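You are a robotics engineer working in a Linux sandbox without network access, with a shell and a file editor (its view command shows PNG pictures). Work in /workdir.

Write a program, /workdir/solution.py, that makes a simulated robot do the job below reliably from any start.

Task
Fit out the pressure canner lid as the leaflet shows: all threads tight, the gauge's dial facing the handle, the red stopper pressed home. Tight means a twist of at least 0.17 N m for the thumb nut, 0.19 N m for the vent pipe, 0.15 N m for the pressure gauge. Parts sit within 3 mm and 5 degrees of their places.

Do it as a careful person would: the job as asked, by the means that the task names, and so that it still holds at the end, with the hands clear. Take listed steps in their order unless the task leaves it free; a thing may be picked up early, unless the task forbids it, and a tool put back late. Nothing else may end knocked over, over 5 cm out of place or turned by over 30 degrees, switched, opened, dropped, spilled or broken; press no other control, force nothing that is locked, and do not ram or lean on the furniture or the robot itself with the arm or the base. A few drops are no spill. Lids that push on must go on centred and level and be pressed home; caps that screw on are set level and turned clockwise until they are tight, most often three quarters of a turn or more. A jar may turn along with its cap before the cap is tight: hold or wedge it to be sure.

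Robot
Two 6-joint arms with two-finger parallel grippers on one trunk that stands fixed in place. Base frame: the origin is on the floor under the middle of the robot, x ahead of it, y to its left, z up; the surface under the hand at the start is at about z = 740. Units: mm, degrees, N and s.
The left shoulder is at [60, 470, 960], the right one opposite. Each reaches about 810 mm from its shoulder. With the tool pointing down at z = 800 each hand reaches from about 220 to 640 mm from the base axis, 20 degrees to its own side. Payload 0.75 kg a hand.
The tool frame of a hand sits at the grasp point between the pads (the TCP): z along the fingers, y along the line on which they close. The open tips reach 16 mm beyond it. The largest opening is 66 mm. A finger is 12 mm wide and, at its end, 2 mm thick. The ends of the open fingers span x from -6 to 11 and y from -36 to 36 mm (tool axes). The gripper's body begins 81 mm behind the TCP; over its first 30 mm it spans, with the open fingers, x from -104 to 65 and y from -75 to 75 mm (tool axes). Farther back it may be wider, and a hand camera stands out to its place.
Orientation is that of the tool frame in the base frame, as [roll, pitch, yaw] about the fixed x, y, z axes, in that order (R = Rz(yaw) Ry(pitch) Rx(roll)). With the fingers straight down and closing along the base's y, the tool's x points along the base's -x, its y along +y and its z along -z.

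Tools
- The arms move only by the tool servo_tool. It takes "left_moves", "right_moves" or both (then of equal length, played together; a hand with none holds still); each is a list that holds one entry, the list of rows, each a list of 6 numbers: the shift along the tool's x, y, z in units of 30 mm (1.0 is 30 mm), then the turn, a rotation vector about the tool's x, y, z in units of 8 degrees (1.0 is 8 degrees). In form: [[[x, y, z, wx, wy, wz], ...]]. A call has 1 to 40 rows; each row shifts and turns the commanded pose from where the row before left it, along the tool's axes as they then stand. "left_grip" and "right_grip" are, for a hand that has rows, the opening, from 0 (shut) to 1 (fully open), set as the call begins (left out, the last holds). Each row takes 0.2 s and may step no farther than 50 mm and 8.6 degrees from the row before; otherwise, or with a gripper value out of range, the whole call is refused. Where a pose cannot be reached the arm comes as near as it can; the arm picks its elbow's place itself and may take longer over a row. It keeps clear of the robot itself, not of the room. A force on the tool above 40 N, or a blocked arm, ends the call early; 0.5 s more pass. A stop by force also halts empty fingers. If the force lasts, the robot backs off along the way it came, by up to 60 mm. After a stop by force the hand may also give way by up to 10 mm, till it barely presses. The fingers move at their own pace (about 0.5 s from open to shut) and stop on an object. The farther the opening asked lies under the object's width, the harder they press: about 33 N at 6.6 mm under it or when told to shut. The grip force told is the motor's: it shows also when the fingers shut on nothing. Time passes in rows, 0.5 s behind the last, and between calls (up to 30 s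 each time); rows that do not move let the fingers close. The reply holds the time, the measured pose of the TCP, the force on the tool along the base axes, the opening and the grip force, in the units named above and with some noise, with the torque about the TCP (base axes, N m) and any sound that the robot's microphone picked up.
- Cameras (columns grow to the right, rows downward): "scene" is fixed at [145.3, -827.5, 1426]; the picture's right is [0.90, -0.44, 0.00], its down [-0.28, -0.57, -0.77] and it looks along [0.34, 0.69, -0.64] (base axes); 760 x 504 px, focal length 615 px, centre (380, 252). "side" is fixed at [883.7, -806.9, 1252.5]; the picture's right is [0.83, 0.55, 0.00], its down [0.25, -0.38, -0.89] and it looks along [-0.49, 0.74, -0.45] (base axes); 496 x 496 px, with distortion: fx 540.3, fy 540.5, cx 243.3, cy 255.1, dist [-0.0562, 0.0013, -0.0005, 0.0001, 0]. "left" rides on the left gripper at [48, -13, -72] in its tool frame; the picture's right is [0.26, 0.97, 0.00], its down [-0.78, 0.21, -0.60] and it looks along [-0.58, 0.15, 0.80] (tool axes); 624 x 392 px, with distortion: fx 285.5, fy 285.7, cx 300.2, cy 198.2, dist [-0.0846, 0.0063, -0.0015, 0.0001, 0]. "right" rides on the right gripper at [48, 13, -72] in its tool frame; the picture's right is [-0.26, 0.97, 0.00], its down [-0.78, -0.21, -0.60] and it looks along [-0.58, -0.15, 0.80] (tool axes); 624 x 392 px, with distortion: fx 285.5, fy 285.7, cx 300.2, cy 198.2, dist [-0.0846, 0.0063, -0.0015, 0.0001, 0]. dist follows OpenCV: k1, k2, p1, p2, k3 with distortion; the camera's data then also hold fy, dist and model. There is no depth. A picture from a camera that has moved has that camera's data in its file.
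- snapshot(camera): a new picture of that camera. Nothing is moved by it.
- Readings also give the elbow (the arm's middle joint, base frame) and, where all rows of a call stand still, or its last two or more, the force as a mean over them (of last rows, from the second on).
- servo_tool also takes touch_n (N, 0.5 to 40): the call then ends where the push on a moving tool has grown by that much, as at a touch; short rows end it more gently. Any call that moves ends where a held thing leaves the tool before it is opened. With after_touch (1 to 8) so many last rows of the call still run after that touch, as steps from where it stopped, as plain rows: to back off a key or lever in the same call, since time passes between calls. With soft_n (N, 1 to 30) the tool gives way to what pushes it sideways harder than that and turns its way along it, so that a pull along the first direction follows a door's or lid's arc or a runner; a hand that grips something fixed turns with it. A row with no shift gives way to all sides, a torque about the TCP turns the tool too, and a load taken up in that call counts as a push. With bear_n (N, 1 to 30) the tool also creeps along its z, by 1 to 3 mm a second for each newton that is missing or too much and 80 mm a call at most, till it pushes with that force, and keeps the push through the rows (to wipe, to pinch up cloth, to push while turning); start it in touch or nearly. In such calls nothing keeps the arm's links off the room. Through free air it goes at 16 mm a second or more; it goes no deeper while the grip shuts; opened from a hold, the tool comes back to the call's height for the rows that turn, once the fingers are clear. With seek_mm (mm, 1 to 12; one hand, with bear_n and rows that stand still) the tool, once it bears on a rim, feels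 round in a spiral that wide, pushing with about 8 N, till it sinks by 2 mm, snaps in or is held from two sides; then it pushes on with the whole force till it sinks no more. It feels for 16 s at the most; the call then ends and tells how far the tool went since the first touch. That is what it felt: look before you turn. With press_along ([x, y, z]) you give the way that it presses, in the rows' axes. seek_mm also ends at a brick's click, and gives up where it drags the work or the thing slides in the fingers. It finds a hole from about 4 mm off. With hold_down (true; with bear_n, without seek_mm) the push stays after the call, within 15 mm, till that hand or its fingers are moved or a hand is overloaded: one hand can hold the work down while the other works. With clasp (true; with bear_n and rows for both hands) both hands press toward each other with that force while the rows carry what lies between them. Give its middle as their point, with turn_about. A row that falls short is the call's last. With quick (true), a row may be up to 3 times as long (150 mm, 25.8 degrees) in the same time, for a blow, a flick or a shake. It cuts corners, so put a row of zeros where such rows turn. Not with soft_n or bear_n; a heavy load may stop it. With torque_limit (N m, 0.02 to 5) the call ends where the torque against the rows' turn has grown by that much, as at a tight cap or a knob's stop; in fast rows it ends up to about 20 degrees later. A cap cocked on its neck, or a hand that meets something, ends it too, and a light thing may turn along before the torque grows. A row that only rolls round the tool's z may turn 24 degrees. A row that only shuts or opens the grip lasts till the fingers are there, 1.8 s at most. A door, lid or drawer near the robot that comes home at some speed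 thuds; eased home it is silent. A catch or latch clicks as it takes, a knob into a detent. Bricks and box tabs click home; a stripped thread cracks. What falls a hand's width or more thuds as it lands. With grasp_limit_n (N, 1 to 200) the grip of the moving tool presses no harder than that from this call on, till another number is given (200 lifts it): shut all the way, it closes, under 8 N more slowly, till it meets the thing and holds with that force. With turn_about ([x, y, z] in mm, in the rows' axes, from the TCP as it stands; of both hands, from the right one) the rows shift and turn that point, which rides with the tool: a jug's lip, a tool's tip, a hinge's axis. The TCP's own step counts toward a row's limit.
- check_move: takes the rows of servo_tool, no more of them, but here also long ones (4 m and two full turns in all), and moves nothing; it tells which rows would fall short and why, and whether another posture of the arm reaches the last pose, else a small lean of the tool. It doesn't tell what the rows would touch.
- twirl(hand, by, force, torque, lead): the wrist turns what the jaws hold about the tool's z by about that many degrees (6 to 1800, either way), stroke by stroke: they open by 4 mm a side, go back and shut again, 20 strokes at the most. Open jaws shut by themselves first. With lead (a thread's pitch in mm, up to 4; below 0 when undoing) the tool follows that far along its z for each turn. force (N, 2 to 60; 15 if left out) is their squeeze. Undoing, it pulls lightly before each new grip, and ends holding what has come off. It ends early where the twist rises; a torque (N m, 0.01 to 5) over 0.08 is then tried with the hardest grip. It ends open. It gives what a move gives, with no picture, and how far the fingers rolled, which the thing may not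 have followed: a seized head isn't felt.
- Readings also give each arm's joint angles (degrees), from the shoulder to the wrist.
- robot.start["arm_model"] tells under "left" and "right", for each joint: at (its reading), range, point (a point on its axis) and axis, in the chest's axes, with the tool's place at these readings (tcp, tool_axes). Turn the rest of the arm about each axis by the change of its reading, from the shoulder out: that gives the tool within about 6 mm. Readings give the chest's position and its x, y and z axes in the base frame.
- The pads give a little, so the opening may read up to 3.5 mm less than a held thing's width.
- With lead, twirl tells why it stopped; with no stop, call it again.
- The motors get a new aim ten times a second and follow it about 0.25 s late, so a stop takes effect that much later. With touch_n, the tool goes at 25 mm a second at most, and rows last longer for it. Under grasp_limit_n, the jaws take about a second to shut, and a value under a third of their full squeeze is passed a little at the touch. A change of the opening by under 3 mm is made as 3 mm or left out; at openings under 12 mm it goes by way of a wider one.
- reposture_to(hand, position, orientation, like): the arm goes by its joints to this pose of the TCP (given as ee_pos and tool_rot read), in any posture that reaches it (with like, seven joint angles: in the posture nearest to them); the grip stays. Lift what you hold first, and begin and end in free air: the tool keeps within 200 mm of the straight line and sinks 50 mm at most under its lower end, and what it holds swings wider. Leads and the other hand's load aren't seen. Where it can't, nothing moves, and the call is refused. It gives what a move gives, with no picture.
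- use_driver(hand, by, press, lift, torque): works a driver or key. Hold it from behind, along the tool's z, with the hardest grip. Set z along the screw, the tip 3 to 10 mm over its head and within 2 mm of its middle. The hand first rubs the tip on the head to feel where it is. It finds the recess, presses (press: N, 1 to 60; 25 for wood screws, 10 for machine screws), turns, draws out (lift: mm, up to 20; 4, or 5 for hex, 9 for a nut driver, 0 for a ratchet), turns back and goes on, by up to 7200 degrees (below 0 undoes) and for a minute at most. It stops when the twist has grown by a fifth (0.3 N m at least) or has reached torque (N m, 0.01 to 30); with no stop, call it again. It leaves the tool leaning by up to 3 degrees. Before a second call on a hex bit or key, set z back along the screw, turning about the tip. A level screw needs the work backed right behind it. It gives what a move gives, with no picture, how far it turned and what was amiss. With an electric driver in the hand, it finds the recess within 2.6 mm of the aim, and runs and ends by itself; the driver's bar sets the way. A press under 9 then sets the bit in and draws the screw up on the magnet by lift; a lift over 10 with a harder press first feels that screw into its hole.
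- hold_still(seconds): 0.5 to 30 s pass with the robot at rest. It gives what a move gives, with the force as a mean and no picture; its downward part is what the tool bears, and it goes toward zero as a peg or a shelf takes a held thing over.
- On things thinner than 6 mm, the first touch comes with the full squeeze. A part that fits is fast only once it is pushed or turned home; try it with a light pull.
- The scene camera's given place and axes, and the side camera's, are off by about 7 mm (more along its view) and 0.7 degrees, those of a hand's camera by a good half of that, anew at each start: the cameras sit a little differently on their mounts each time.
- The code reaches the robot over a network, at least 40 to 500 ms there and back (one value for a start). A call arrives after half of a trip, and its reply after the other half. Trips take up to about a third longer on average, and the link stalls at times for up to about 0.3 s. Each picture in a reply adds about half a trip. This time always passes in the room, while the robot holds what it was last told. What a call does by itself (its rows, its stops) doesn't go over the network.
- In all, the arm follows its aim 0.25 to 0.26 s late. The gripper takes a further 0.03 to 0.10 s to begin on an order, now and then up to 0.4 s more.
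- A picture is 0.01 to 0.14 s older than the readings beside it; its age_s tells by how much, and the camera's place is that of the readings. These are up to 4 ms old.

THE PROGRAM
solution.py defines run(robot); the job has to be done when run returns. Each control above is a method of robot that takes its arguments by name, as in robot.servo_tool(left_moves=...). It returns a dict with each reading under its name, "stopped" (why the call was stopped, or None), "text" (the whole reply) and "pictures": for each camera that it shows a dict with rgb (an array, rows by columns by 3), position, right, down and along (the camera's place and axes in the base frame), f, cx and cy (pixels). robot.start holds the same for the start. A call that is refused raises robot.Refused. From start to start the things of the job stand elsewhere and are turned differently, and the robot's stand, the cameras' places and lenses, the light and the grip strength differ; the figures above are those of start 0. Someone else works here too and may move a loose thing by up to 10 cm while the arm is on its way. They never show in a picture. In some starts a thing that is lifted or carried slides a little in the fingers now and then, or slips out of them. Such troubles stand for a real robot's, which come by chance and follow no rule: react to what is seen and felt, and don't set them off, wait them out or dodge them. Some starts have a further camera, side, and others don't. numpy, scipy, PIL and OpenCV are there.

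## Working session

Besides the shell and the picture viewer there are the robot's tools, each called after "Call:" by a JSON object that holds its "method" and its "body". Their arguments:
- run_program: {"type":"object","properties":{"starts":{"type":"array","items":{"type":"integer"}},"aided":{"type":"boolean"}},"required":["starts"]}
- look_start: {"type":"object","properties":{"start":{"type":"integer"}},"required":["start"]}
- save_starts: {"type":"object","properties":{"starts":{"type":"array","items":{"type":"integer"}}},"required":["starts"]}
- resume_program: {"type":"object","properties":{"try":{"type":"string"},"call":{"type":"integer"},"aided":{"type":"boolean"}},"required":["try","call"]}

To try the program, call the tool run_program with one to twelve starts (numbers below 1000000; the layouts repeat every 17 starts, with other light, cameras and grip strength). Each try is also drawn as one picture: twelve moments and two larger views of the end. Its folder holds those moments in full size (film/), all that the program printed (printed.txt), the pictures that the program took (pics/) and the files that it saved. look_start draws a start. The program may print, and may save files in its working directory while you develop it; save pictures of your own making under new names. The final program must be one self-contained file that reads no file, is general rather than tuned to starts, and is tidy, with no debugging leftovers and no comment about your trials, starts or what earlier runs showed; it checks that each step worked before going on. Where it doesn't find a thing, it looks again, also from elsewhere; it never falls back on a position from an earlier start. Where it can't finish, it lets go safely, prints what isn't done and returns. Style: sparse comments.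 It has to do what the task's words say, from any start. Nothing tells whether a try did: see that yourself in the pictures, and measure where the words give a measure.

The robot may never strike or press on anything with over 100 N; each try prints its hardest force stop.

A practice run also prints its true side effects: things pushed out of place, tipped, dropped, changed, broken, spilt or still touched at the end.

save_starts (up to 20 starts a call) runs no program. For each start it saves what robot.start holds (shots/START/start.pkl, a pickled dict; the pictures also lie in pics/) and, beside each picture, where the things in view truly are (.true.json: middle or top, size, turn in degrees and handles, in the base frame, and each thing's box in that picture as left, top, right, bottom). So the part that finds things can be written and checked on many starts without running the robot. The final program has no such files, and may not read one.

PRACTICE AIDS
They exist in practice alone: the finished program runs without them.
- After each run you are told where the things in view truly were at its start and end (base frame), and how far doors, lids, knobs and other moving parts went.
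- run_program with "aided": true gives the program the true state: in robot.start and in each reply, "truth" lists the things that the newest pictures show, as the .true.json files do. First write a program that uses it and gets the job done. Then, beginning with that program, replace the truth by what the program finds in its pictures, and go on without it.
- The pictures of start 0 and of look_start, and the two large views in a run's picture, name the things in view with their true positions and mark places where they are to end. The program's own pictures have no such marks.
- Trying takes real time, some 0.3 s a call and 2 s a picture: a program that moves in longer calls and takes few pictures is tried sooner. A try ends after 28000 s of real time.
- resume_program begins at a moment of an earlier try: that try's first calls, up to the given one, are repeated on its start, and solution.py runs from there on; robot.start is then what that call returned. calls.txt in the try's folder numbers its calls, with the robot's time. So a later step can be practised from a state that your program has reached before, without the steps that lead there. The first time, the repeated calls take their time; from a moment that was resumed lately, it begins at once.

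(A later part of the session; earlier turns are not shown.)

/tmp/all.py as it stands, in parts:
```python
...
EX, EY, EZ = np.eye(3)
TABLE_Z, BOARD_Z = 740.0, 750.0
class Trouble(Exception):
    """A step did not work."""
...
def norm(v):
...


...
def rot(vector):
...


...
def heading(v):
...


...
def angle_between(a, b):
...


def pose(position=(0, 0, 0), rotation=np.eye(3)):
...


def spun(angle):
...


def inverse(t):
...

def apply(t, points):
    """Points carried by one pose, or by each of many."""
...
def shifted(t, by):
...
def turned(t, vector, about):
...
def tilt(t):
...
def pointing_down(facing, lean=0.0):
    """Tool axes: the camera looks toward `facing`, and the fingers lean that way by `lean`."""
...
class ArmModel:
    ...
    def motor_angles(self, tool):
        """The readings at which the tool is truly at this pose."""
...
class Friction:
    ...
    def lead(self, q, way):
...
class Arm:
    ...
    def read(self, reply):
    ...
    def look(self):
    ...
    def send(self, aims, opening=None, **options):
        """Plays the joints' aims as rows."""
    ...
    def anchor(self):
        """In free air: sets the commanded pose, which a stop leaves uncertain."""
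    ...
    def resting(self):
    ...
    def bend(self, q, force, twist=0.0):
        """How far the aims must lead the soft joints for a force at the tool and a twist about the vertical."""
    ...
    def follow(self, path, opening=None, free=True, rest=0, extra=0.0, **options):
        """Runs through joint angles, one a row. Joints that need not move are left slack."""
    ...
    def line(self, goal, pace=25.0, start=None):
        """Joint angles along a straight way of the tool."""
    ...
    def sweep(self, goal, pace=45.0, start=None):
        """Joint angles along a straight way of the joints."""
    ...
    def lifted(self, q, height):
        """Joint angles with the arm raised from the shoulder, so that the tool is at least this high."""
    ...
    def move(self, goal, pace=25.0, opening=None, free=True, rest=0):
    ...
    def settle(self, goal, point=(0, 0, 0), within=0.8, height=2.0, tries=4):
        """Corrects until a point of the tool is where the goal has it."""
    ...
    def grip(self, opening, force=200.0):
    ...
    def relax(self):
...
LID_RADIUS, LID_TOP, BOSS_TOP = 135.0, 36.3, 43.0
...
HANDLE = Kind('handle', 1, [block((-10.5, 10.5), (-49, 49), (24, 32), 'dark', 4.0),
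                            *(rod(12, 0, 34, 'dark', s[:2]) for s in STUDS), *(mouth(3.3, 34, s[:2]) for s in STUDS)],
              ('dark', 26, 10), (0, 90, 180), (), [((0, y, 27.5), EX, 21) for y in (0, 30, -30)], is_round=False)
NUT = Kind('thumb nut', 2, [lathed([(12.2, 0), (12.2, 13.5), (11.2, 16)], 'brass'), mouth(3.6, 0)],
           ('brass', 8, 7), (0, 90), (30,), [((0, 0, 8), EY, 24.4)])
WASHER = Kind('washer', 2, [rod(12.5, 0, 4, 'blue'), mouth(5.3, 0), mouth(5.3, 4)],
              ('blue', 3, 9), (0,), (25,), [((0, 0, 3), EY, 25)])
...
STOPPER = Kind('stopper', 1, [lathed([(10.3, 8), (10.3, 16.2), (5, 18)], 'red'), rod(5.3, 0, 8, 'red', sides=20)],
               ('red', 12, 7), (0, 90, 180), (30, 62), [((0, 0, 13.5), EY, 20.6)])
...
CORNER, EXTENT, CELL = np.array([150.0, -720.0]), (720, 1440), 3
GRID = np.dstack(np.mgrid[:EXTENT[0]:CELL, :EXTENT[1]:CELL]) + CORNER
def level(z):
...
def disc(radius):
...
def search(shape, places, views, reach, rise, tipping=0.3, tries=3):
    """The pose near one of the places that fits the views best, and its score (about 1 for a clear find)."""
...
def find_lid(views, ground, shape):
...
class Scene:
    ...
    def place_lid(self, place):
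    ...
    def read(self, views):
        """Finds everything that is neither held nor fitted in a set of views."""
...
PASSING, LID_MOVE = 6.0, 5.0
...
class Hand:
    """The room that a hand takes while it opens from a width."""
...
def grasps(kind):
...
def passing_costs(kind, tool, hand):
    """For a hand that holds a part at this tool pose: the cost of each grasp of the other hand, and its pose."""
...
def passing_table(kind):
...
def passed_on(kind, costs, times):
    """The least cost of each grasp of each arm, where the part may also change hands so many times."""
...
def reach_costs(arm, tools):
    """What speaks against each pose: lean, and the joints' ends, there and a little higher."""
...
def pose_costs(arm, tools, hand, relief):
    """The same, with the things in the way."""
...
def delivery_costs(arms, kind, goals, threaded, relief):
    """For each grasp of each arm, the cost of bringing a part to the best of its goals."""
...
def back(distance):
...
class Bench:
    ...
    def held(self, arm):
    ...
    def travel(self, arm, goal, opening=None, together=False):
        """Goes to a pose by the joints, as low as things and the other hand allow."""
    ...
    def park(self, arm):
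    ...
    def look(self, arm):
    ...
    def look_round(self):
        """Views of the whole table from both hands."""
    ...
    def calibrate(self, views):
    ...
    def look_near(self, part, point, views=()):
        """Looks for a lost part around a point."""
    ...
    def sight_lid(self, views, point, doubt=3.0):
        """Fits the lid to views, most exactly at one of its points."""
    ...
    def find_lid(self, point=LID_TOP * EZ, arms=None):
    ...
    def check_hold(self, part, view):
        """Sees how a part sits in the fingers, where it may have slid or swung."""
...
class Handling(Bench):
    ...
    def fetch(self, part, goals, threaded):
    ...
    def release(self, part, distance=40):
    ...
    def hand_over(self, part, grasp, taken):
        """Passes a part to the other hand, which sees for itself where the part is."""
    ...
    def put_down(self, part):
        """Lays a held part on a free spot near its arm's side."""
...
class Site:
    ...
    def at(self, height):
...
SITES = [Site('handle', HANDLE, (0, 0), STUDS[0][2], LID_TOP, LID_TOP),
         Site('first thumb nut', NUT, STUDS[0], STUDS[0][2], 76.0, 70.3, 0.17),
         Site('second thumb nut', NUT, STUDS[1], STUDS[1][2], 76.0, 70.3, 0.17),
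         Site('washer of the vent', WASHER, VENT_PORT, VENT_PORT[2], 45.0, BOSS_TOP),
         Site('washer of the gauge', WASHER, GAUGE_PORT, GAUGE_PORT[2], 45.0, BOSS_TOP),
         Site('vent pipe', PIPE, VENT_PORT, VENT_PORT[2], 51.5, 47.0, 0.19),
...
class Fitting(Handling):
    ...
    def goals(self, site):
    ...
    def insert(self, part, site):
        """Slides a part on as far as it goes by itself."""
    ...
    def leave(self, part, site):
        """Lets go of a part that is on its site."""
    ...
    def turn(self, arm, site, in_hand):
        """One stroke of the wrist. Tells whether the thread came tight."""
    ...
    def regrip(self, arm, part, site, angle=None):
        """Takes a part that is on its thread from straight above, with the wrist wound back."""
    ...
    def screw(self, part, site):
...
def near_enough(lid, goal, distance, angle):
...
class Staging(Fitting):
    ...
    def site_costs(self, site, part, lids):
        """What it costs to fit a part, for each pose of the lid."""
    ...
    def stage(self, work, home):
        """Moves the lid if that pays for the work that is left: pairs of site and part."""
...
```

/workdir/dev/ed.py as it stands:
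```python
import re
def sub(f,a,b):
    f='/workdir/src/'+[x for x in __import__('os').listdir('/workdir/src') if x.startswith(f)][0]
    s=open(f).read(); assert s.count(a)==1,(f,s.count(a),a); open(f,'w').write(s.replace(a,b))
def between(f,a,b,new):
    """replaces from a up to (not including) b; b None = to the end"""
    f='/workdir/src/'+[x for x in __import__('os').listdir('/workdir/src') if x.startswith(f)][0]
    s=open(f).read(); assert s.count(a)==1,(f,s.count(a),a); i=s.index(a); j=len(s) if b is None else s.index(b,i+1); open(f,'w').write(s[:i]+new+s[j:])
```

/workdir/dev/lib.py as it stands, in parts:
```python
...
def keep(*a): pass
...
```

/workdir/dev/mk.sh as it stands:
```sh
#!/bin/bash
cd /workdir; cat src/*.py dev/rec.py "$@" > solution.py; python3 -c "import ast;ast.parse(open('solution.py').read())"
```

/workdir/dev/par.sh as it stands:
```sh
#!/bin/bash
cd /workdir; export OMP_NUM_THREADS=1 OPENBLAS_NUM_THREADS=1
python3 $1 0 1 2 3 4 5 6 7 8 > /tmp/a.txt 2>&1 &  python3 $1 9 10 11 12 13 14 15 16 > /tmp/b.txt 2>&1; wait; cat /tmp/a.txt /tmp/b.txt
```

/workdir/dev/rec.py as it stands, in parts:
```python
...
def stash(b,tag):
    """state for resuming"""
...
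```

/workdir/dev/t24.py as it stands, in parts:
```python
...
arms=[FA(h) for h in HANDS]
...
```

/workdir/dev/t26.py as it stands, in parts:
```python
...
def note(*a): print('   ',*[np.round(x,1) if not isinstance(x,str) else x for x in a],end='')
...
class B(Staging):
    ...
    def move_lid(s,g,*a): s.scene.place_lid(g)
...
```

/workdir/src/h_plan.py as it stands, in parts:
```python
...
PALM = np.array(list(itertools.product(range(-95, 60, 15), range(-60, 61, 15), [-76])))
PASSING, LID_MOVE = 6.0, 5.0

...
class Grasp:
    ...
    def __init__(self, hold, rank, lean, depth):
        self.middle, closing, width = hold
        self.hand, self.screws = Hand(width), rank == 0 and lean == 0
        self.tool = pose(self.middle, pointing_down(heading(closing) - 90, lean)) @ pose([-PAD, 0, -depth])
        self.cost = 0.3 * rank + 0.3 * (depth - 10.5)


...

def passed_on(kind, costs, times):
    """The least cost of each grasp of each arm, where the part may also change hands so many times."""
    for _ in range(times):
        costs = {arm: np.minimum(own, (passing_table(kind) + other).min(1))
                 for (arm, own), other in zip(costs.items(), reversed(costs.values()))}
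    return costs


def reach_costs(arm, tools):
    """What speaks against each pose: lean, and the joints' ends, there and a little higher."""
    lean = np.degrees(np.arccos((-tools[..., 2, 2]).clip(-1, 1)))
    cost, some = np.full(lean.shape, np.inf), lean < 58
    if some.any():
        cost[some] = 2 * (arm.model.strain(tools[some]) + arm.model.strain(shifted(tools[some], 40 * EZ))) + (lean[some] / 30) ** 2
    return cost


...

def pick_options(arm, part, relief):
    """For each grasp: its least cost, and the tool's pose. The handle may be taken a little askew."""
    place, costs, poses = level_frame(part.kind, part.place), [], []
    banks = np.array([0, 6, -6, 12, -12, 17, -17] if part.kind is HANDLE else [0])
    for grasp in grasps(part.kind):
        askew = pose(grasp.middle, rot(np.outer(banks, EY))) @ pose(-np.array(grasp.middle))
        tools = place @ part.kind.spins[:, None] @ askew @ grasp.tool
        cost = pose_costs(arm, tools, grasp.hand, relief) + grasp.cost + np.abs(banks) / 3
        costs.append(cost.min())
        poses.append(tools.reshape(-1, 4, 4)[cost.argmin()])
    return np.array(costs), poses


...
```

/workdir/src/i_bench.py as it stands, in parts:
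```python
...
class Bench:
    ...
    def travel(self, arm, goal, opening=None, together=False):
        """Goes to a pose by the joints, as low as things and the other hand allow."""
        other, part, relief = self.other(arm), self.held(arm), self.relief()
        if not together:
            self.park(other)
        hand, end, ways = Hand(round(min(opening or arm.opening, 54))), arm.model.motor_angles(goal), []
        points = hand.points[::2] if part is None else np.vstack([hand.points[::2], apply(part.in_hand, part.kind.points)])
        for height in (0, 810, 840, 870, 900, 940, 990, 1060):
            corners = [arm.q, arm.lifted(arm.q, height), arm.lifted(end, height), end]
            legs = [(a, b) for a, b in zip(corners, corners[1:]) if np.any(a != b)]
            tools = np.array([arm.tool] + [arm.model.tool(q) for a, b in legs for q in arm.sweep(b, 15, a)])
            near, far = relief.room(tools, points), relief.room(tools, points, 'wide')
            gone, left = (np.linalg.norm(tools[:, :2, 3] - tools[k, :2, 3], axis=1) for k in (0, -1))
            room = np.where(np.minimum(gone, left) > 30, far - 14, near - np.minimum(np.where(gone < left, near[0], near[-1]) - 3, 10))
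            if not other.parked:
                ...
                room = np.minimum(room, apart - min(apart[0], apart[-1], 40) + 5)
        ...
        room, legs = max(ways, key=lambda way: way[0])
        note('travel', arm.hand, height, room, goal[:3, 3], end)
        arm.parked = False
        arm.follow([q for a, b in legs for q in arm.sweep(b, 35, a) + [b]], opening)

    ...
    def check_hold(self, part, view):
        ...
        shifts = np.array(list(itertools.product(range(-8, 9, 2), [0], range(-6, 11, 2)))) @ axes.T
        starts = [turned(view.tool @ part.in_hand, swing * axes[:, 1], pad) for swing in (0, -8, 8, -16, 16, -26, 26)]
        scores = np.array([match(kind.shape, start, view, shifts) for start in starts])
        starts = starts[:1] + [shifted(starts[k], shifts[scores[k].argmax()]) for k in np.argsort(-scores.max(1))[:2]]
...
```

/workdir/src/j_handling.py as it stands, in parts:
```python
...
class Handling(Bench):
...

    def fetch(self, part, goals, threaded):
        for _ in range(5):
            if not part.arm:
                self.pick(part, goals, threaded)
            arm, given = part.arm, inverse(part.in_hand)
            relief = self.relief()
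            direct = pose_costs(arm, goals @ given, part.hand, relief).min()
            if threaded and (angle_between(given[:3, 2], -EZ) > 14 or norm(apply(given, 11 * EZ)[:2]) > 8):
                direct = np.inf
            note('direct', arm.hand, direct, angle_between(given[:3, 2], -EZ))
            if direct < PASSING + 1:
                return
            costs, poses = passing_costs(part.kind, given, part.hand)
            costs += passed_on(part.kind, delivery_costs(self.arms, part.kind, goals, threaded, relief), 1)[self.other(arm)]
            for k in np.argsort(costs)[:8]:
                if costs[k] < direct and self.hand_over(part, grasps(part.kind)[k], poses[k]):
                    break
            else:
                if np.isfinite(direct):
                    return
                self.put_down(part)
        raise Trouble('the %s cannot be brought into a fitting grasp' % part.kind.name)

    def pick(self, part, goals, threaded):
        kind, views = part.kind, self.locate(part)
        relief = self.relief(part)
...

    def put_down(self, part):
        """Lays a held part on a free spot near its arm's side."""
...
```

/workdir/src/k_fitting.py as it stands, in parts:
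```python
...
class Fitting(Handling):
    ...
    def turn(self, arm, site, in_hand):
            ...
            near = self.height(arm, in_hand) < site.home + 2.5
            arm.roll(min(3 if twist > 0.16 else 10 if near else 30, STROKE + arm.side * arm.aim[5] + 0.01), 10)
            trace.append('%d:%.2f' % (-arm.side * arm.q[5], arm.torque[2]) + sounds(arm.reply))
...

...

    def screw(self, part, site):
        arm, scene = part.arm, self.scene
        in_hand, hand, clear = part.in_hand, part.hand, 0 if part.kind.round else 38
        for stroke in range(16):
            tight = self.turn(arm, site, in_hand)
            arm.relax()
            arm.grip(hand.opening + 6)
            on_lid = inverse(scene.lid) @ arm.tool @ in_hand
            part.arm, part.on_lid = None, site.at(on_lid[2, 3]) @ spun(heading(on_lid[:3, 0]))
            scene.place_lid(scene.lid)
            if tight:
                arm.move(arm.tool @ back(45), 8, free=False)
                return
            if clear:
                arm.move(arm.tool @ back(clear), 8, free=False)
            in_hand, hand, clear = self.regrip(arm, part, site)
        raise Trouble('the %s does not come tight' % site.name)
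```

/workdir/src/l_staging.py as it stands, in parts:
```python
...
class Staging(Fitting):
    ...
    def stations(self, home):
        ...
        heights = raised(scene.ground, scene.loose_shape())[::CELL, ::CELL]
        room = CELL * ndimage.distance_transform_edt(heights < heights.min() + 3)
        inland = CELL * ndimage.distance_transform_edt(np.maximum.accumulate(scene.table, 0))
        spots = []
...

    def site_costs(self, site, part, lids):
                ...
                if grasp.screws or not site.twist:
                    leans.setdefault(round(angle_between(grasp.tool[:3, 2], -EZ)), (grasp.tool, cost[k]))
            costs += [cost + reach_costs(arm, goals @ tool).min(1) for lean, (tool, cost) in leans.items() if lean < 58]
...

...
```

```bash
cd /workdir; python3 - <<'E'
exec(open('/workdir/dev/ed.py').read())
sub('h_',"PASSING, LID_MOVE = 6.0, 5.0","PASSING, SET_DOWN, LID_MOVE = 6.0, 5.0, 6.0")
sub('h_',"""        self.hand, self.screws = Hand(width), rank == 0 and lean == 0
""","""        self.hand, self.lean, self.screws = Hand(width), abs(lean), rank == 0 and lean == 0
""")
between('h_','def passed_on','def reach_costs','''def passed_on(kind, costs, times):
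    """The least cost of each grasp of each arm, where the part may be taken anew so many times:
    from the other hand or, a nut, after it has been stood on something."""
    stands = np.array([0 if kind is NUT and grasp.lean <= 45 else np.inf for grasp in grasps(kind)])
    for _ in range(times):
        stood = SET_DOWN + stands + min((own + stands).min() for own in costs.values())
        costs = {arm: np.min([own, stood, (passing_table(kind) + other).min(1)], 0)
                 for (arm, own), other in zip(costs.items(), reversed(costs.values()))}
    return costs


''')
between('j_','    def fetch','    def pick','''    def fetch(self, part, goals, threaded):
        kind = part.kind
        for _ in range(6):
            if not part.arm:
                self.pick(part, goals, threaded)
            arm, given, relief = part.arm, inverse(part.in_hand), self.relief()
            direct, lean = pose_costs(arm, goals @ given, part.hand, relief).min(), angle_between(given[:3, 2], -EZ)
            if threaded and (lean > 12 or norm(apply(given, 11 * EZ)[:2]) > 7):
                direct = np.inf
            note('direct', arm.hand, direct, lean)
            if direct < SET_DOWN + 1:
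                return
            delivery = delivery_costs(self.arms, kind, goals, threaded, relief)
            taker = min(self.arms, key=lambda a: delivery[a].min())
            stood = SET_DOWN + delivery[taker].min() if kind is NUT and lean < 52 else np.inf
            costs, poses = passing_costs(kind, given, part.hand)
            costs += passed_on(kind, delivery, 1)[self.other(arm)]
            worthwhile = [k for k in np.argsort(costs)[:8] if costs[k] < min(direct, stood)]
            if not any(self.hand_over(part, grasps(kind)[k], poses[k]) for k in worthwhile):
                if direct <= min(stood, 30):
                    return
                self.put_down(part, taker)
        raise Trouble('the %s cannot be brought into a fitting grasp' % kind.name)

''')
between('j_','    def put_down',None,'''    def put_down(self, part, taker):
        """Lays a held part, upright if that can be, on a flat spot where the taker can get it from above."""
        arm, kind, scene, relief = part.arm, part.kind, self.scene, self.relief()
        heights, size = relief.tight[::CELL, ::CELL], np.ptp(kind.points, axis=0).max() / 2
        high, low = (pick(heights, footprint=disc((size + more) / CELL))
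                     for pick, more in ((ndimage.maximum_filter, 22), (ndimage.minimum_filter, 8)))
        flat = (ndimage.binary_erosion(scene.table, iterations=15) & (high - low < 1.5) & (high < TABLE_Z + 45))[::3, ::3]
        spots = level(heights)[::3, ::3][flat]
        given, places = inverse(part.in_hand), []
        for rest in kind.rests:
            attitudes = pose(rotation=rot(rest * EY)) @ kind.spins
            attitude = attitudes[(attitudes @ given)[:, 2, 2].argmin()] @ pose(-kind.middle)
            places.append(spun(np.arange(0.0, 360, 30)) @ shifted(attitude, -apply(attitude, kind.points)[:, 2].min() * EZ))
        places = pose(spots)[:, None] @ np.vstack(places)
        above = pose(spots + 20 * EZ)[:, None] @ spun(np.arange(0.0, 360, 60)) @ pose(rotation=pointing_down(0))
        cost = (reach_costs(arm, places @ given) + reach_costs(taker, above).min(1)[:, None].clip(max=20)
                + 4 * (places[..., 2, 2] < 0.9) + np.linalg.norm(spots - scene.lid[:3, 3], axis=1)[:, None] / 200)
        places = places.reshape(-1, 4, 4)[np.argsort(cost, None)[:200]]
        cost = np.sort(cost, None)[:200] + relief.cost(shifted(places, 3 * EZ) @ given, part.hand.points)
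        if not np.isfinite(cost.min(initial=np.inf)):
            raise Trouble('there is no room to put the %s down' % kind.name)
        place = places[cost.argmin()]
        note('put down', kind.name, cost.min(), place[:3, 3], tilt(place))
        self.travel(arm, shifted(place, 25 * EZ) @ given)
        self.check_hold(part, self.look(arm))
        arm.move(shifted(place, 6 * EZ) @ inverse(part.in_hand), 6)
        arm.move(shifted(place, -2 * EZ) @ inverse(part.in_hand), 2.5, free=False)
        self.release(part)
''')
sub('l_',"leans.setdefault(round(angle_between(grasp.tool[:3, 2], -EZ)), ","leans.setdefault(grasp.lean, ")
sub('l_',"""        room = CELL * ndimage.distance_transform_edt(heights < heights.min() + 3)
""","""        under = np.linalg.norm(GRID - scene.lid[:2, 3], axis=2) < LID_RADIUS
        room = CELL * ndimage.distance_transform_edt(under | (heights < heights.min() + 3))
""")
sub('i_',"""        starts = [turned(view.tool @ part.in_hand, swing * axes[:, 1], pad) for swing in (0, -8, 8, -16, 16, -26, 26)]
""","""        banks = (0, -6, 6, -12, 12, -17, 17) if kind is HANDLE else (0,)
        starts = [turned(view.tool @ part.in_hand, axes @ [bank, swing, 0], pad)
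                  for bank in banks for swing in (0, -7, 7, -15, 15, -25, 25)]
""")
between('k_','    def screw',None,'''    def screw(self, part, site):
        arm, scene = part.arm, self.scene
        in_hand, hand, clear = part.in_hand, part.hand, 0 if part.kind.round else 38
        part.arm, part.on_lid = None, site.at(site.slid)
        for stroke in range(16):
            tight = self.turn(arm, site, in_hand)
            arm.relax()
            arm.grip(hand.opening + 6)
            on_lid = inverse(scene.lid) @ arm.tool @ in_hand
            part.on_lid = site.at(on_lid[2, 3]) @ spun(heading(on_lid[:3, 0]))
            scene.place_lid(scene.lid)
            if tight:
                arm.move(arm.tool @ back(45), 8, free=False)
                return
            if clear:
                arm.move(arm.tool @ back(clear), 8, free=False)
            in_hand, hand, clear = self.regrip(arm, part, site)
        raise Trouble('the %s does not come tight' % site.name)

    def press(self, part, site):
        """Pushes a part home with the shut fingertips."""
        scene, relief = self.scene, self.relief(part)
        top, hand = site.spot + (part.on_lid[2, 3] + part.kind.height) * EZ, Hand(0)
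        turns = np.array([pointing_down(facing, lean) for facing in range(0, 360, 15) for lean in (0, -12, 12, -24, 24)])
        tips = pose(top, turns) @ pose([-2.3, 0, -15.7])
        costs = np.array([pose_costs(arm, scene.lid @ tips, hand, relief) for arm in self.arms])
        if not np.isfinite(costs.min()):
            raise Trouble('no hand can press the %s' % site.name)
        which, k = np.unravel_index(costs.argmin(), costs.shape)
        arm, tip = self.arms[which], tips[k]
        self.travel(arm, shifted(scene.lid @ tip, 30 * EZ), 0.0)
        if not self.sight_lid([self.look(arm)], top):
            raise Trouble('the lid is no longer where it was')
        tool = scene.lid @ tip
        arm.move(shifted(tool, 5 * EZ), 6)
        arm.settle(shifted(tool, 4 * EZ), 15 * EZ, 0.8, 2)
        arm.move(shifted(tool, -1 * EZ), 2, free=False)
        for force in (4, 8, 12, 16, 20, 23, 26, 29, 32):
            q = arm.model.motor_angles(shifted(tool, (arm.tool[2, 3] - tool[2, 3]) * EZ))
            arm.send([q + arm.friction.lead(q, np.sign(arm.bend(q, -EZ))) + arm.bend(q, -force * EZ)] * 2)
            note('press', force, apply(arm.tool - tool, 15.7 * EZ), arm.force)
            if norm(arm.force) > 33:
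                break
        arm.send([arm.aim + share * (arm.resting() - arm.aim) for share in (0.3, 0.6, 1)])
        arm.move(shifted(arm.tool, 40 * EZ), 8, free=False)
''')
E
cat > src/m_job.py <<'E'


# ---------------------------------------------------------------- the job

class Job(Staging):
    """Works through the leaflet's steps."""

    def __init__(self, robot):
        super().__init__(robot)
        self.home, self.fitted, self.done = None, {}, []

    def survey(self):
        for arm in self.arms:
            arm.anchor()
        views = self.look_round()
        self.calibrate(views)
        self.scene.read(views)
        self.home = self.scene.lid

    def work_left(self):
        """The open sites in their order, each with a part. Of two like steps, the easier comes first."""
        sites = [site for site in SITES if site not in self.done]
        begun = [(site, self.fitted[site]) for site in sites if site in self.fitted and self.fitted[site].on_lid is not None]
        parts = [part for part in self.scene.parts if part.on_lid is None]
        pairs = [(site, part) for site in sites[:1 + (sites[0].kind in (NUT, WASHER))] for part in parts
                 if part.kind is site.kind is sites[0].kind]

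        def cost(pair):
            site, part = pair
            if part.place is None:
                return np.inf
            return self.site_costs(site, part, self.scene.lid[None])[0] - 100 * bool(part.arm)

        work = begun or [min(pairs, key=cost) if len(pairs) > 1 else pairs[0]]
        for site in sites:
            if site is not work[0][0]:
                work.append((site, next(p for p in parts if p.kind is site.kind and p not in dict(work).values())))
        return work

    def step(self):
        work = self.work_left()
        site, part = work[0]
        self.fitted[site] = part
        note('STEP', site.name)
        if part.on_lid is None:
            if self.done and not part.arm:
                self.stage(work, self.home)
            self.fetch(part, self.goals(site), site.twist > 0)
            stash(self, 'held ' + site.name)
            self.insert(part, site)
        if site.twist:
            self.screw(part, site)
        else:
            self.leave(part, site)
        if site.kind is STOPPER:
            self.press(part, site)
        self.verify(part, site)
        self.done.append(site)
        stash(self, 'done ' + site.name)

    def verify(self, part, site):
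        """Looks whether a part sits on its site."""
        on_lid, part.on_lid = part.on_lid, None
        part.place = self.scene.lid @ on_lid
        views = self.find_lid(apply(on_lid, part.kind.middle))
        place, score = search(part.kind.shape, [self.scene.lid @ on_lid], views, 2, 6, 3)
        seen = inverse(self.scene.lid) @ place
        for view in views:
            keep(view, part.kind.shape, place)
        note('VERIFY', site.name, score, seen[:3, 3] - site.spot, tilt(seen), heading(seen[:3, 0]), 'felt', on_lid[2, 3])
        part.on_lid = site.at(seen[2, 3]) @ spun(heading(seen[:3, 0]))
        self.scene.place_lid(self.scene.lid)

    def recover(self):
        """Frees both hands after trouble, and keeps hold of a loose part."""
        lost = []
        for arm in sorted(self.arms, key=lambda a: bool(self.held(a))):
            part = self.held(arm)
            arm.send([arm.aim])
            if part and abs(arm.opening - part.hand.width) > 6:
                lost.append((part, arm.tool[:3, 3]))
                part.arm = part.place = part = None
            if not arm.parked:
                arm.relax()
                if not part:
                    arm.grip(arm.opening + 16)
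                away = 25 * EZ if part else -25 * arm.tool[:3, 2]
                arm.follow(arm.line(shifted(arm.tool, away), 8), free=False)
                arm.follow(arm.sweep(arm.lifted(arm.q, arm.tool[2, 3] + 30), 12), free=False)
            if not arm.aim_known:
                arm.anchor()
        for part, point in lost:
            self.look_near(part, point)
E
cat > dev/e14.py <<'E'
def experiment(r):
    b=Job(r); b.survey(); stash(b,'read'); bad=0
    while len(b.done)<len(SITES) and bad<4:
        try: b.step()
        except Trouble as e:
            note('TROUBLE',e); print(len(b.done),e); bad+=1; b.recover()
    print('done',len(b.done))
    if not near_enough(b.scene.lid,b.home,35,20): b.move_lid(b.home,20,12)
    for a in b.arms: b.park(a)
E
python3 - <<'E'
exec(open('/workdir/dev/ed.py').read())
sub('k_',"10 if near else 30","15 if near else 45")
sub('i_',"""        note('travel', arm.hand, height, room, goal[:3, 3], end)
""","""        note('travel' if room > 0 else 'TIGHT WAY', arm.hand, height, room, goal[:3, 3], end)
""")
E
dev/mk.sh dev/e14.py; time dev/par.sh dev/t26.py
```

```text
handle 116 9.3; gauge 174 21.6; weight ring 48 2.9; regulator 30 1.0; thumb nut 48 2.9; washer 48 2.9; stopper 48 2.9; vent pipe 48 3.0; 
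 0 ha9.9 MOVE[-30 -20]+0 nu8.2 nu5.3 wa2.3 MOVE[-90  20]+119 wa0.5 pi7.9 ga9.6 MOVE[-90  20]-149 st0.5 re0.5 ri1.0 ri1.0 t6
 1 ha2.0 nu5.9 nu5.4 wa0.5 wa4.6 pi7.8 ga15.1 st0.5 re0.0 ri0.0 ri0.8 t6
 2 ha1.0 nu2.5 MOVE[-90  20]+119 nu2.2 wa0.8 wa0.0 pi7.7 ga7.3 st0.6 re0.0 ri0.3 ri0.9 t6
 3 ha2.4 MOVE[-90   0]+0 nu0.0 nu5.1 wa0.0 MOVE[-90  20]+59 wa0.0 pi7.7 ga7.5 st2.0 re0.0 ri0.4 ri0.4 t6
 4 ha0.4 nu1.9 MOVE[-90  20]+29 nu0.1 wa0.0 wa0.0 pi7.9 ga7.3 st0.0 re0.5 ri0.2 ri0.3 t6
 5 ha16.1 MOVE[-90  40]-150 nu0.7 nu0.2 wa2.0 wa0.0 pi8.0 ga8.3 st1.5 re0.5 ri0.4 ri0.1 t6
 6 ha8.9 MOVE[-90  40]+120 nu5.4 nu1.8 wa0.8 wa0.0 pi7.7 ga8.4 st0.7 re0.1 ri0.0 ri0.1 t6
 7 ha0.2 nu2.6 MOVE[-90   0]+0 nu1.8 wa0.0 wa0.0 pi7.8 ga7.7 st6.5 re0.3 ri0.8 ri0.0 t6
 8 ha4.6 MOVE[-120   20]+150 nu5.0 nu0.0 wa2.0 wa0.0 pi8.3 ga7.3 st1.1 re0.5 ri0.9 ri0.7 t5
handle 116 9.0; gauge 174 21.6; weight ring 48 2.9; regulator 30 1.0; thumb nut 48 2.9; washer 48 2.9; stopper 48 2.9; vent pipe 48 2.9; 
 9 ha3.1 MOVE[-90   0]+180 nu5.3 nu2.0 wa3.1 wa0.5 pi7.7 ga8.7 st0.7 re0.0 ri0.0 ri0.6 t6
10 ha9.1 MOVE[-90  20]-59 nu0.0 nu1.0 wa1.1 wa0.0 pi7.7 ga7.3 st2.2 re0.0 ri0.1 ri0.6 t6
11 ha9.7 MOVE[-120    0]+0 nu7.3 nu5.0 wa0.5 MOVE[-120   20]+150 wa0.5 pi8.1 ga8.9 st3.6 re0.0 ri0.3 ri0.1 t6
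12 ha0.9 MOVE[-90  40]+90 nu8.4 nu0.2 wa0.3 wa0.0 pi7.7 ga7.3 st0.5 re0.5 ri0.0 ri0.3 t6
13 ha0.3 nu0.3 nu0.8 wa0.1 wa0.5 MOVE[-60 -20]+29 pi8.1 ga7.3 st0.1 re0.0 ri0.0 ri0.6 t6
14 ha1.7 MOVE[-60   0]+150 nu5.5 nu0.9 wa2.7 wa0.0 pi8.8 ga7.3 st2.0 re0.5 ri1.4 ri1.4 t6
15 ha0.0 nu0.3 MOVE[-90   0]+90 nu0.5 wa0.0 wa0.0 pi8.0 ga7.3 st0.6 re0.1 ri0.0 ri0.5 t6
16 ha4.5 MOVE[-60  20]+0 nu0.1 nu5.9 wa0.0 MOVE[-90  20]+90 wa0.0 pi7.7 ga7.3 st2.2 re0.5 ri0.1 ri0.4 t6
real	1m39.305s
user	3m7.098s
sys	0m3.505s
```

Call:
{"method": "run_program", "body": {"starts": [7,13,1,15]}}

```text
start 7: the program ran to its end; ended at 471 s after 270 calls; force stops 0; side effects: none; picture: runs/018_start7/film.png
truly, at the start (base frame, mm): canner lid middle [406.0, 19.0, 780.0], turned -90.0 degrees; bridge handle middle [550.0, 289.0, 763.0], turned 38.0 degrees; sealing washer middle [375.0, 310.0, 759.0], turned -90.0 degrees; sealing washer middle [375.0, 250.0, 759.0], turned -90.0 degrees; pressure regulator middle [281.0, -238.0, 773.0], turned 161.0 degrees; weight ring middle [399.0, -377.0, 755.0], turned 94.0 degrees; weight ring middle [328.0, -378.0, 755.0], turned 89.0 degrees; thumb nut middle [310.0, 368.0, 758.0], turned 61.0 degrees; thumb nut middle [265.0, 349.0, 758.0], turned 159.0 degrees; vent pipe middle [445.0, 373.0, 759.0], turned 67.0 degrees; pressure gauge middle [512.0, -240.0, 761.0], turned 114.0 degrees; safety stopper middle [328.0, 404.0, 751.0], turned -178.0 degrees; canner parts board middle [405.0, 280.0, 751.0], turned -90.0 degrees; canner lid leaflet middle [684.0, -34.0, 873.0], turned -88.0 degrees; canner parts board middle [403.0, -277.0, 749.0], turned -94.0 degrees
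truly, at the end (base frame, mm): canner lid middle [403.0, 22.0, 780.0], turned -88.0 degrees; bridge handle middle [403.0, 21.0, 793.0], turned -89.0 degrees; sealing washer middle [376.0, 307.0, 759.0], turned -89.0 degrees; sealing washer middle [376.0, 246.0, 759.0], turned -89.0 degrees; pressure regulator middle [281.0, -238.0, 773.0], turned 161.0 degrees; weight ring middle [399.0, -377.0, 755.0], turned 94.0 degrees; weight ring middle [328.0, -378.0, 755.0], turned 89.0 degrees; thumb nut middle [401.0, 80.0, 820.0], turned 91.0 degrees; thumb nut middle [265.0, 345.0, 758.0], turned 160.0 degrees; vent pipe middle [445.0, 371.0, 759.0], turned 68.0 degrees; pressure gauge middle [512.0, -240.0, 761.0], turned 114.0 degrees; safety stopper middle [328.0, 404.0, 751.0], turned -178.0 degrees; canner parts board middle [403.0, -277.0, 749.0], turned -94.0 degrees; canner parts board middle [406.0, 277.0, 751.0], turned -89.0 degrees; blue t-shirt middle [585.0, -566.0, 768.0], its own corners (two of the hem, then the upper outer ends) [[522.0, -548.0, 742.0], [551.0, -635.0, 742.0], [581.0, -662.0, 741.0], [541.0, -484.0, 741.0]], the middle of its top edge [685.0, -587.0, 742.0], 20% lying open
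2 the lid cannot be slid
2 the lid cannot be slid
2 the lid cannot be slid
2 the lid cannot be slid
done 2
calls 270 clock 471 real 606 cpu 106

start 13: the program ran to its end; ended at 955 s after 592 calls; force stops 0; side effects: none; picture: runs/018_start13/film.png
truly, at the start (base frame, mm): canner lid middle [397.0, 59.0, 780.0], turned -89.0 degrees; bridge handle middle [551.0, 330.0, 763.0], turned -23.0 degrees; sealing washer middle [358.0, 373.0, 759.0], turned -93.0 degrees; sealing washer middle [355.0, 313.0, 759.0], turned -93.0 degrees; pressure regulator middle [386.0, -328.0, 773.0], turned 63.0 degrees; weight ring middle [359.0, -237.0, 755.0], turned -177.0 degrees; weight ring middle [279.0, -258.0, 755.0], turned 7.0 degrees; thumb nut middle [289.0, 249.0, 758.0], turned -139.0 degrees; thumb nut middle [376.0, 254.0, 758.0], turned -77.0 degrees; vent pipe middle [354.0, 444.0, 759.0], turned 24.0 degrees; pressure gauge middle [453.0, -258.0, 761.0], turned -130.0 degrees; safety stopper middle [473.0, 434.0, 759.0], turned 127.0 degrees; canner parts board middle [381.0, -224.0, 749.0], turned -85.0 degrees; canner parts board middle [386.0, 342.0, 751.0], turned -93.0 degrees; canner lid leaflet middle [681.0, 36.0, 873.0], turned -86.0 degrees
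truly, at the end (base frame, mm): canner lid middle [390.0, 62.0, 780.0], turned -93.0 degrees; bridge handle middle [391.0, 62.0, 793.0], turned 87.0 degrees; sealing washer middle [466.0, 59.0, 784.0], turned 115.0 degrees; sealing washer middle [320.0, 95.0, 784.0], turned 113.0 degrees; pressure regulator middle [386.0, -328.0, 773.0], turned 63.0 degrees; weight ring middle [359.0, -237.0, 755.0], turned -177.0 degrees; weight ring middle [279.0, -258.0, 755.0], turned 7.0 degrees; thumb nut middle [388.0, 4.0, 818.0], turned 87.0 degrees; thumb nut middle [393.0, 120.0, 818.0], turned 109.0 degrees; vent pipe middle [352.0, 443.0, 759.0], turned 25.0 degrees; pressure gauge middle [453.0, -258.0, 761.0], turned -130.0 degrees; safety stopper middle [472.0, 433.0, 759.0], turned 126.0 degrees; canner parts board middle [384.0, 341.0, 751.0], turned -94.0 degrees; canner parts board middle [381.0, -224.0, 749.0], turned -85.0 degrees; blue t-shirt middle [585.0, -516.0, 768.0], its own corners (two of the hem, then the upper outer ends) [[522.0, -498.0, 742.0], [551.0, -585.0, 742.0], [581.0, -612.0, 741.0], [541.0, -433.0, 741.0]], the middle of its top edge [685.0, -537.0, 742.0], 20% lying open
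5 the lid cannot be slid
5 the lid cannot be slid
5 the lid cannot be slid
5 the lid cannot be slid
done 5
calls 592 clock 955 real 1247 cpu 123

start 1: the program ran to its end; ended at 1072 s after 651 calls; force stops 0; side effects: none; picture: runs/018_start1/film.png
truly, at the start (base frame, mm): canner lid middle [399.0, -92.0, 780.0], turned -92.0 degrees; bridge handle middle [532.0, 213.0, 763.0], turned 51.0 degrees; sealing washer middle [375.0, 210.0, 759.0], turned -90.0 degrees; sealing washer middle [375.0, 150.0, 759.0], turned -90.0 degrees; pressure regulator middle [410.0, -452.0, 773.0], turned -167.0 degrees; weight ring middle [320.0, -344.0, 755.0], turned -40.0 degrees; weight ring middle [423.0, -337.0, 755.0], turned -77.0 degrees; thumb nut middle [368.0, 299.0, 754.0], turned -31.0 degrees; thumb nut middle [283.0, 187.0, 758.0], turned -144.0 degrees; vent pipe middle [278.0, 266.0, 759.0], turned 99.0 degrees; pressure gauge middle [490.0, -378.0, 761.0], turned 42.0 degrees; safety stopper middle [280.0, 95.0, 759.0], turned 110.0 degrees; canner parts board middle [405.0, 180.0, 751.0], turned -90.0 degrees; canner parts board middle [383.0, -376.0, 749.0], turned -94.0 degrees
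truly, at the end (base frame, mm): canner lid middle [392.0, -95.0, 780.0], turned -93.0 degrees; bridge handle middle [392.0, -96.0, 793.0], turned -93.0 degrees; sealing washer middle [375.0, 210.0, 759.0], turned -90.0 degrees; sealing washer middle [321.0, -62.0, 784.0], turned -4.0 degrees; pressure regulator middle [410.0, -452.0, 773.0], turned -167.0 degrees; weight ring middle [320.0, -344.0, 755.0], turned -40.0 degrees; weight ring middle [423.0, -337.0, 755.0], turned -77.0 degrees; thumb nut middle [395.0, -37.0, 818.0], turned -99.0 degrees; thumb nut middle [389.0, -153.0, 818.0], turned -138.0 degrees; vent pipe middle [276.0, 266.0, 759.0], turned 132.0 degrees; pressure gauge middle [490.0, -378.0, 761.0], turned 42.0 degrees; safety stopper middle [280.0, 95.0, 759.0], turned 110.0 degrees; canner parts board middle [383.0, -376.0, 749.0], turned -94.0 degrees; canner parts board middle [405.0, 180.0, 751.0], turned -90.0 degrees
3 the fingers did not close on the washer
3 the fingers did not close on the washer
4 the fingers did not close on the washer
4 the fingers did not close on the washer
done 4
calls 651 clock 1072 real 1286 cpu 127

start 15: the program ran to its end; ended at 640 s after 340 calls; force stops 0; side effects: none; picture: runs/018_start15/film.png
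truly, at the start (base frame, mm): canner lid middle [452.0, 87.0, 780.0], turned -92.0 degrees; bridge handle middle [569.0, 359.0, 763.0], turned -171.0 degrees; sealing washer middle [407.0, 402.0, 759.0], turned -89.0 degrees; sealing washer middle [408.0, 342.0, 759.0], turned -89.0 degrees; pressure regulator middle [309.0, -233.0, 773.0], turned -177.0 degrees; weight ring middle [569.0, -182.0, 755.0], turned -57.0 degrees; weight ring middle [562.0, -271.0, 755.0], turned 59.0 degrees; thumb nut middle [380.0, 475.0, 758.0], turned 27.0 degrees; thumb nut middle [343.0, 332.0, 758.0], turned 85.0 degrees; vent pipe middle [301.0, 276.0, 759.0], turned -50.0 degrees; pressure gauge middle [458.0, -192.0, 761.0], turned 161.0 degrees; safety stopper middle [508.0, 506.0, 750.0], turned -174.0 degrees; canner parts board middle [438.0, 372.0, 751.0], turned -89.0 degrees; canner parts board middle [455.0, -180.0, 749.0], turned -90.0 degrees; canner lid leaflet middle [737.0, 80.0, 873.0], turned -87.0 degrees
truly, at the end (base frame, mm): canner lid middle [449.0, 88.0, 780.0], turned -91.0 degrees; bridge handle middle [450.0, 89.0, 793.0], turned -91.0 degrees; sealing washer middle [407.0, 402.0, 759.0], turned -89.0 degrees; sealing washer middle [408.0, 342.0, 759.0], turned -89.0 degrees; pressure regulator middle [309.0, -233.0, 773.0], turned -177.0 degrees; weight ring middle [569.0, -182.0, 755.0], turned -57.0 degrees; weight ring middle [562.0, -271.0, 755.0], turned 59.0 degrees; thumb nut middle [450.0, 146.0, 818.0], turned 54.0 degrees; thumb nut middle [343.0, 332.0, 758.0], turned 84.0 degrees; vent pipe middle [301.0, 277.0, 759.0], turned -54.0 degrees; pressure gauge middle [458.0, -192.0, 761.0], turned 161.0 degrees; safety stopper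 middle [508.0, 506.0, 750.0], turned -174.0 degrees; canner parts board middle [437.0, 373.0, 751.0], turned -89.0 degrees; canner parts board middle [455.0, -180.0, 749.0], turned -90.0 degrees
2 the lid cannot be slid
2 the lid cannot be slid
2 the lid cannot be slid
2 the lid cannot be slid
done 2
calls 340 clock 640 real 759 cpu 107
```

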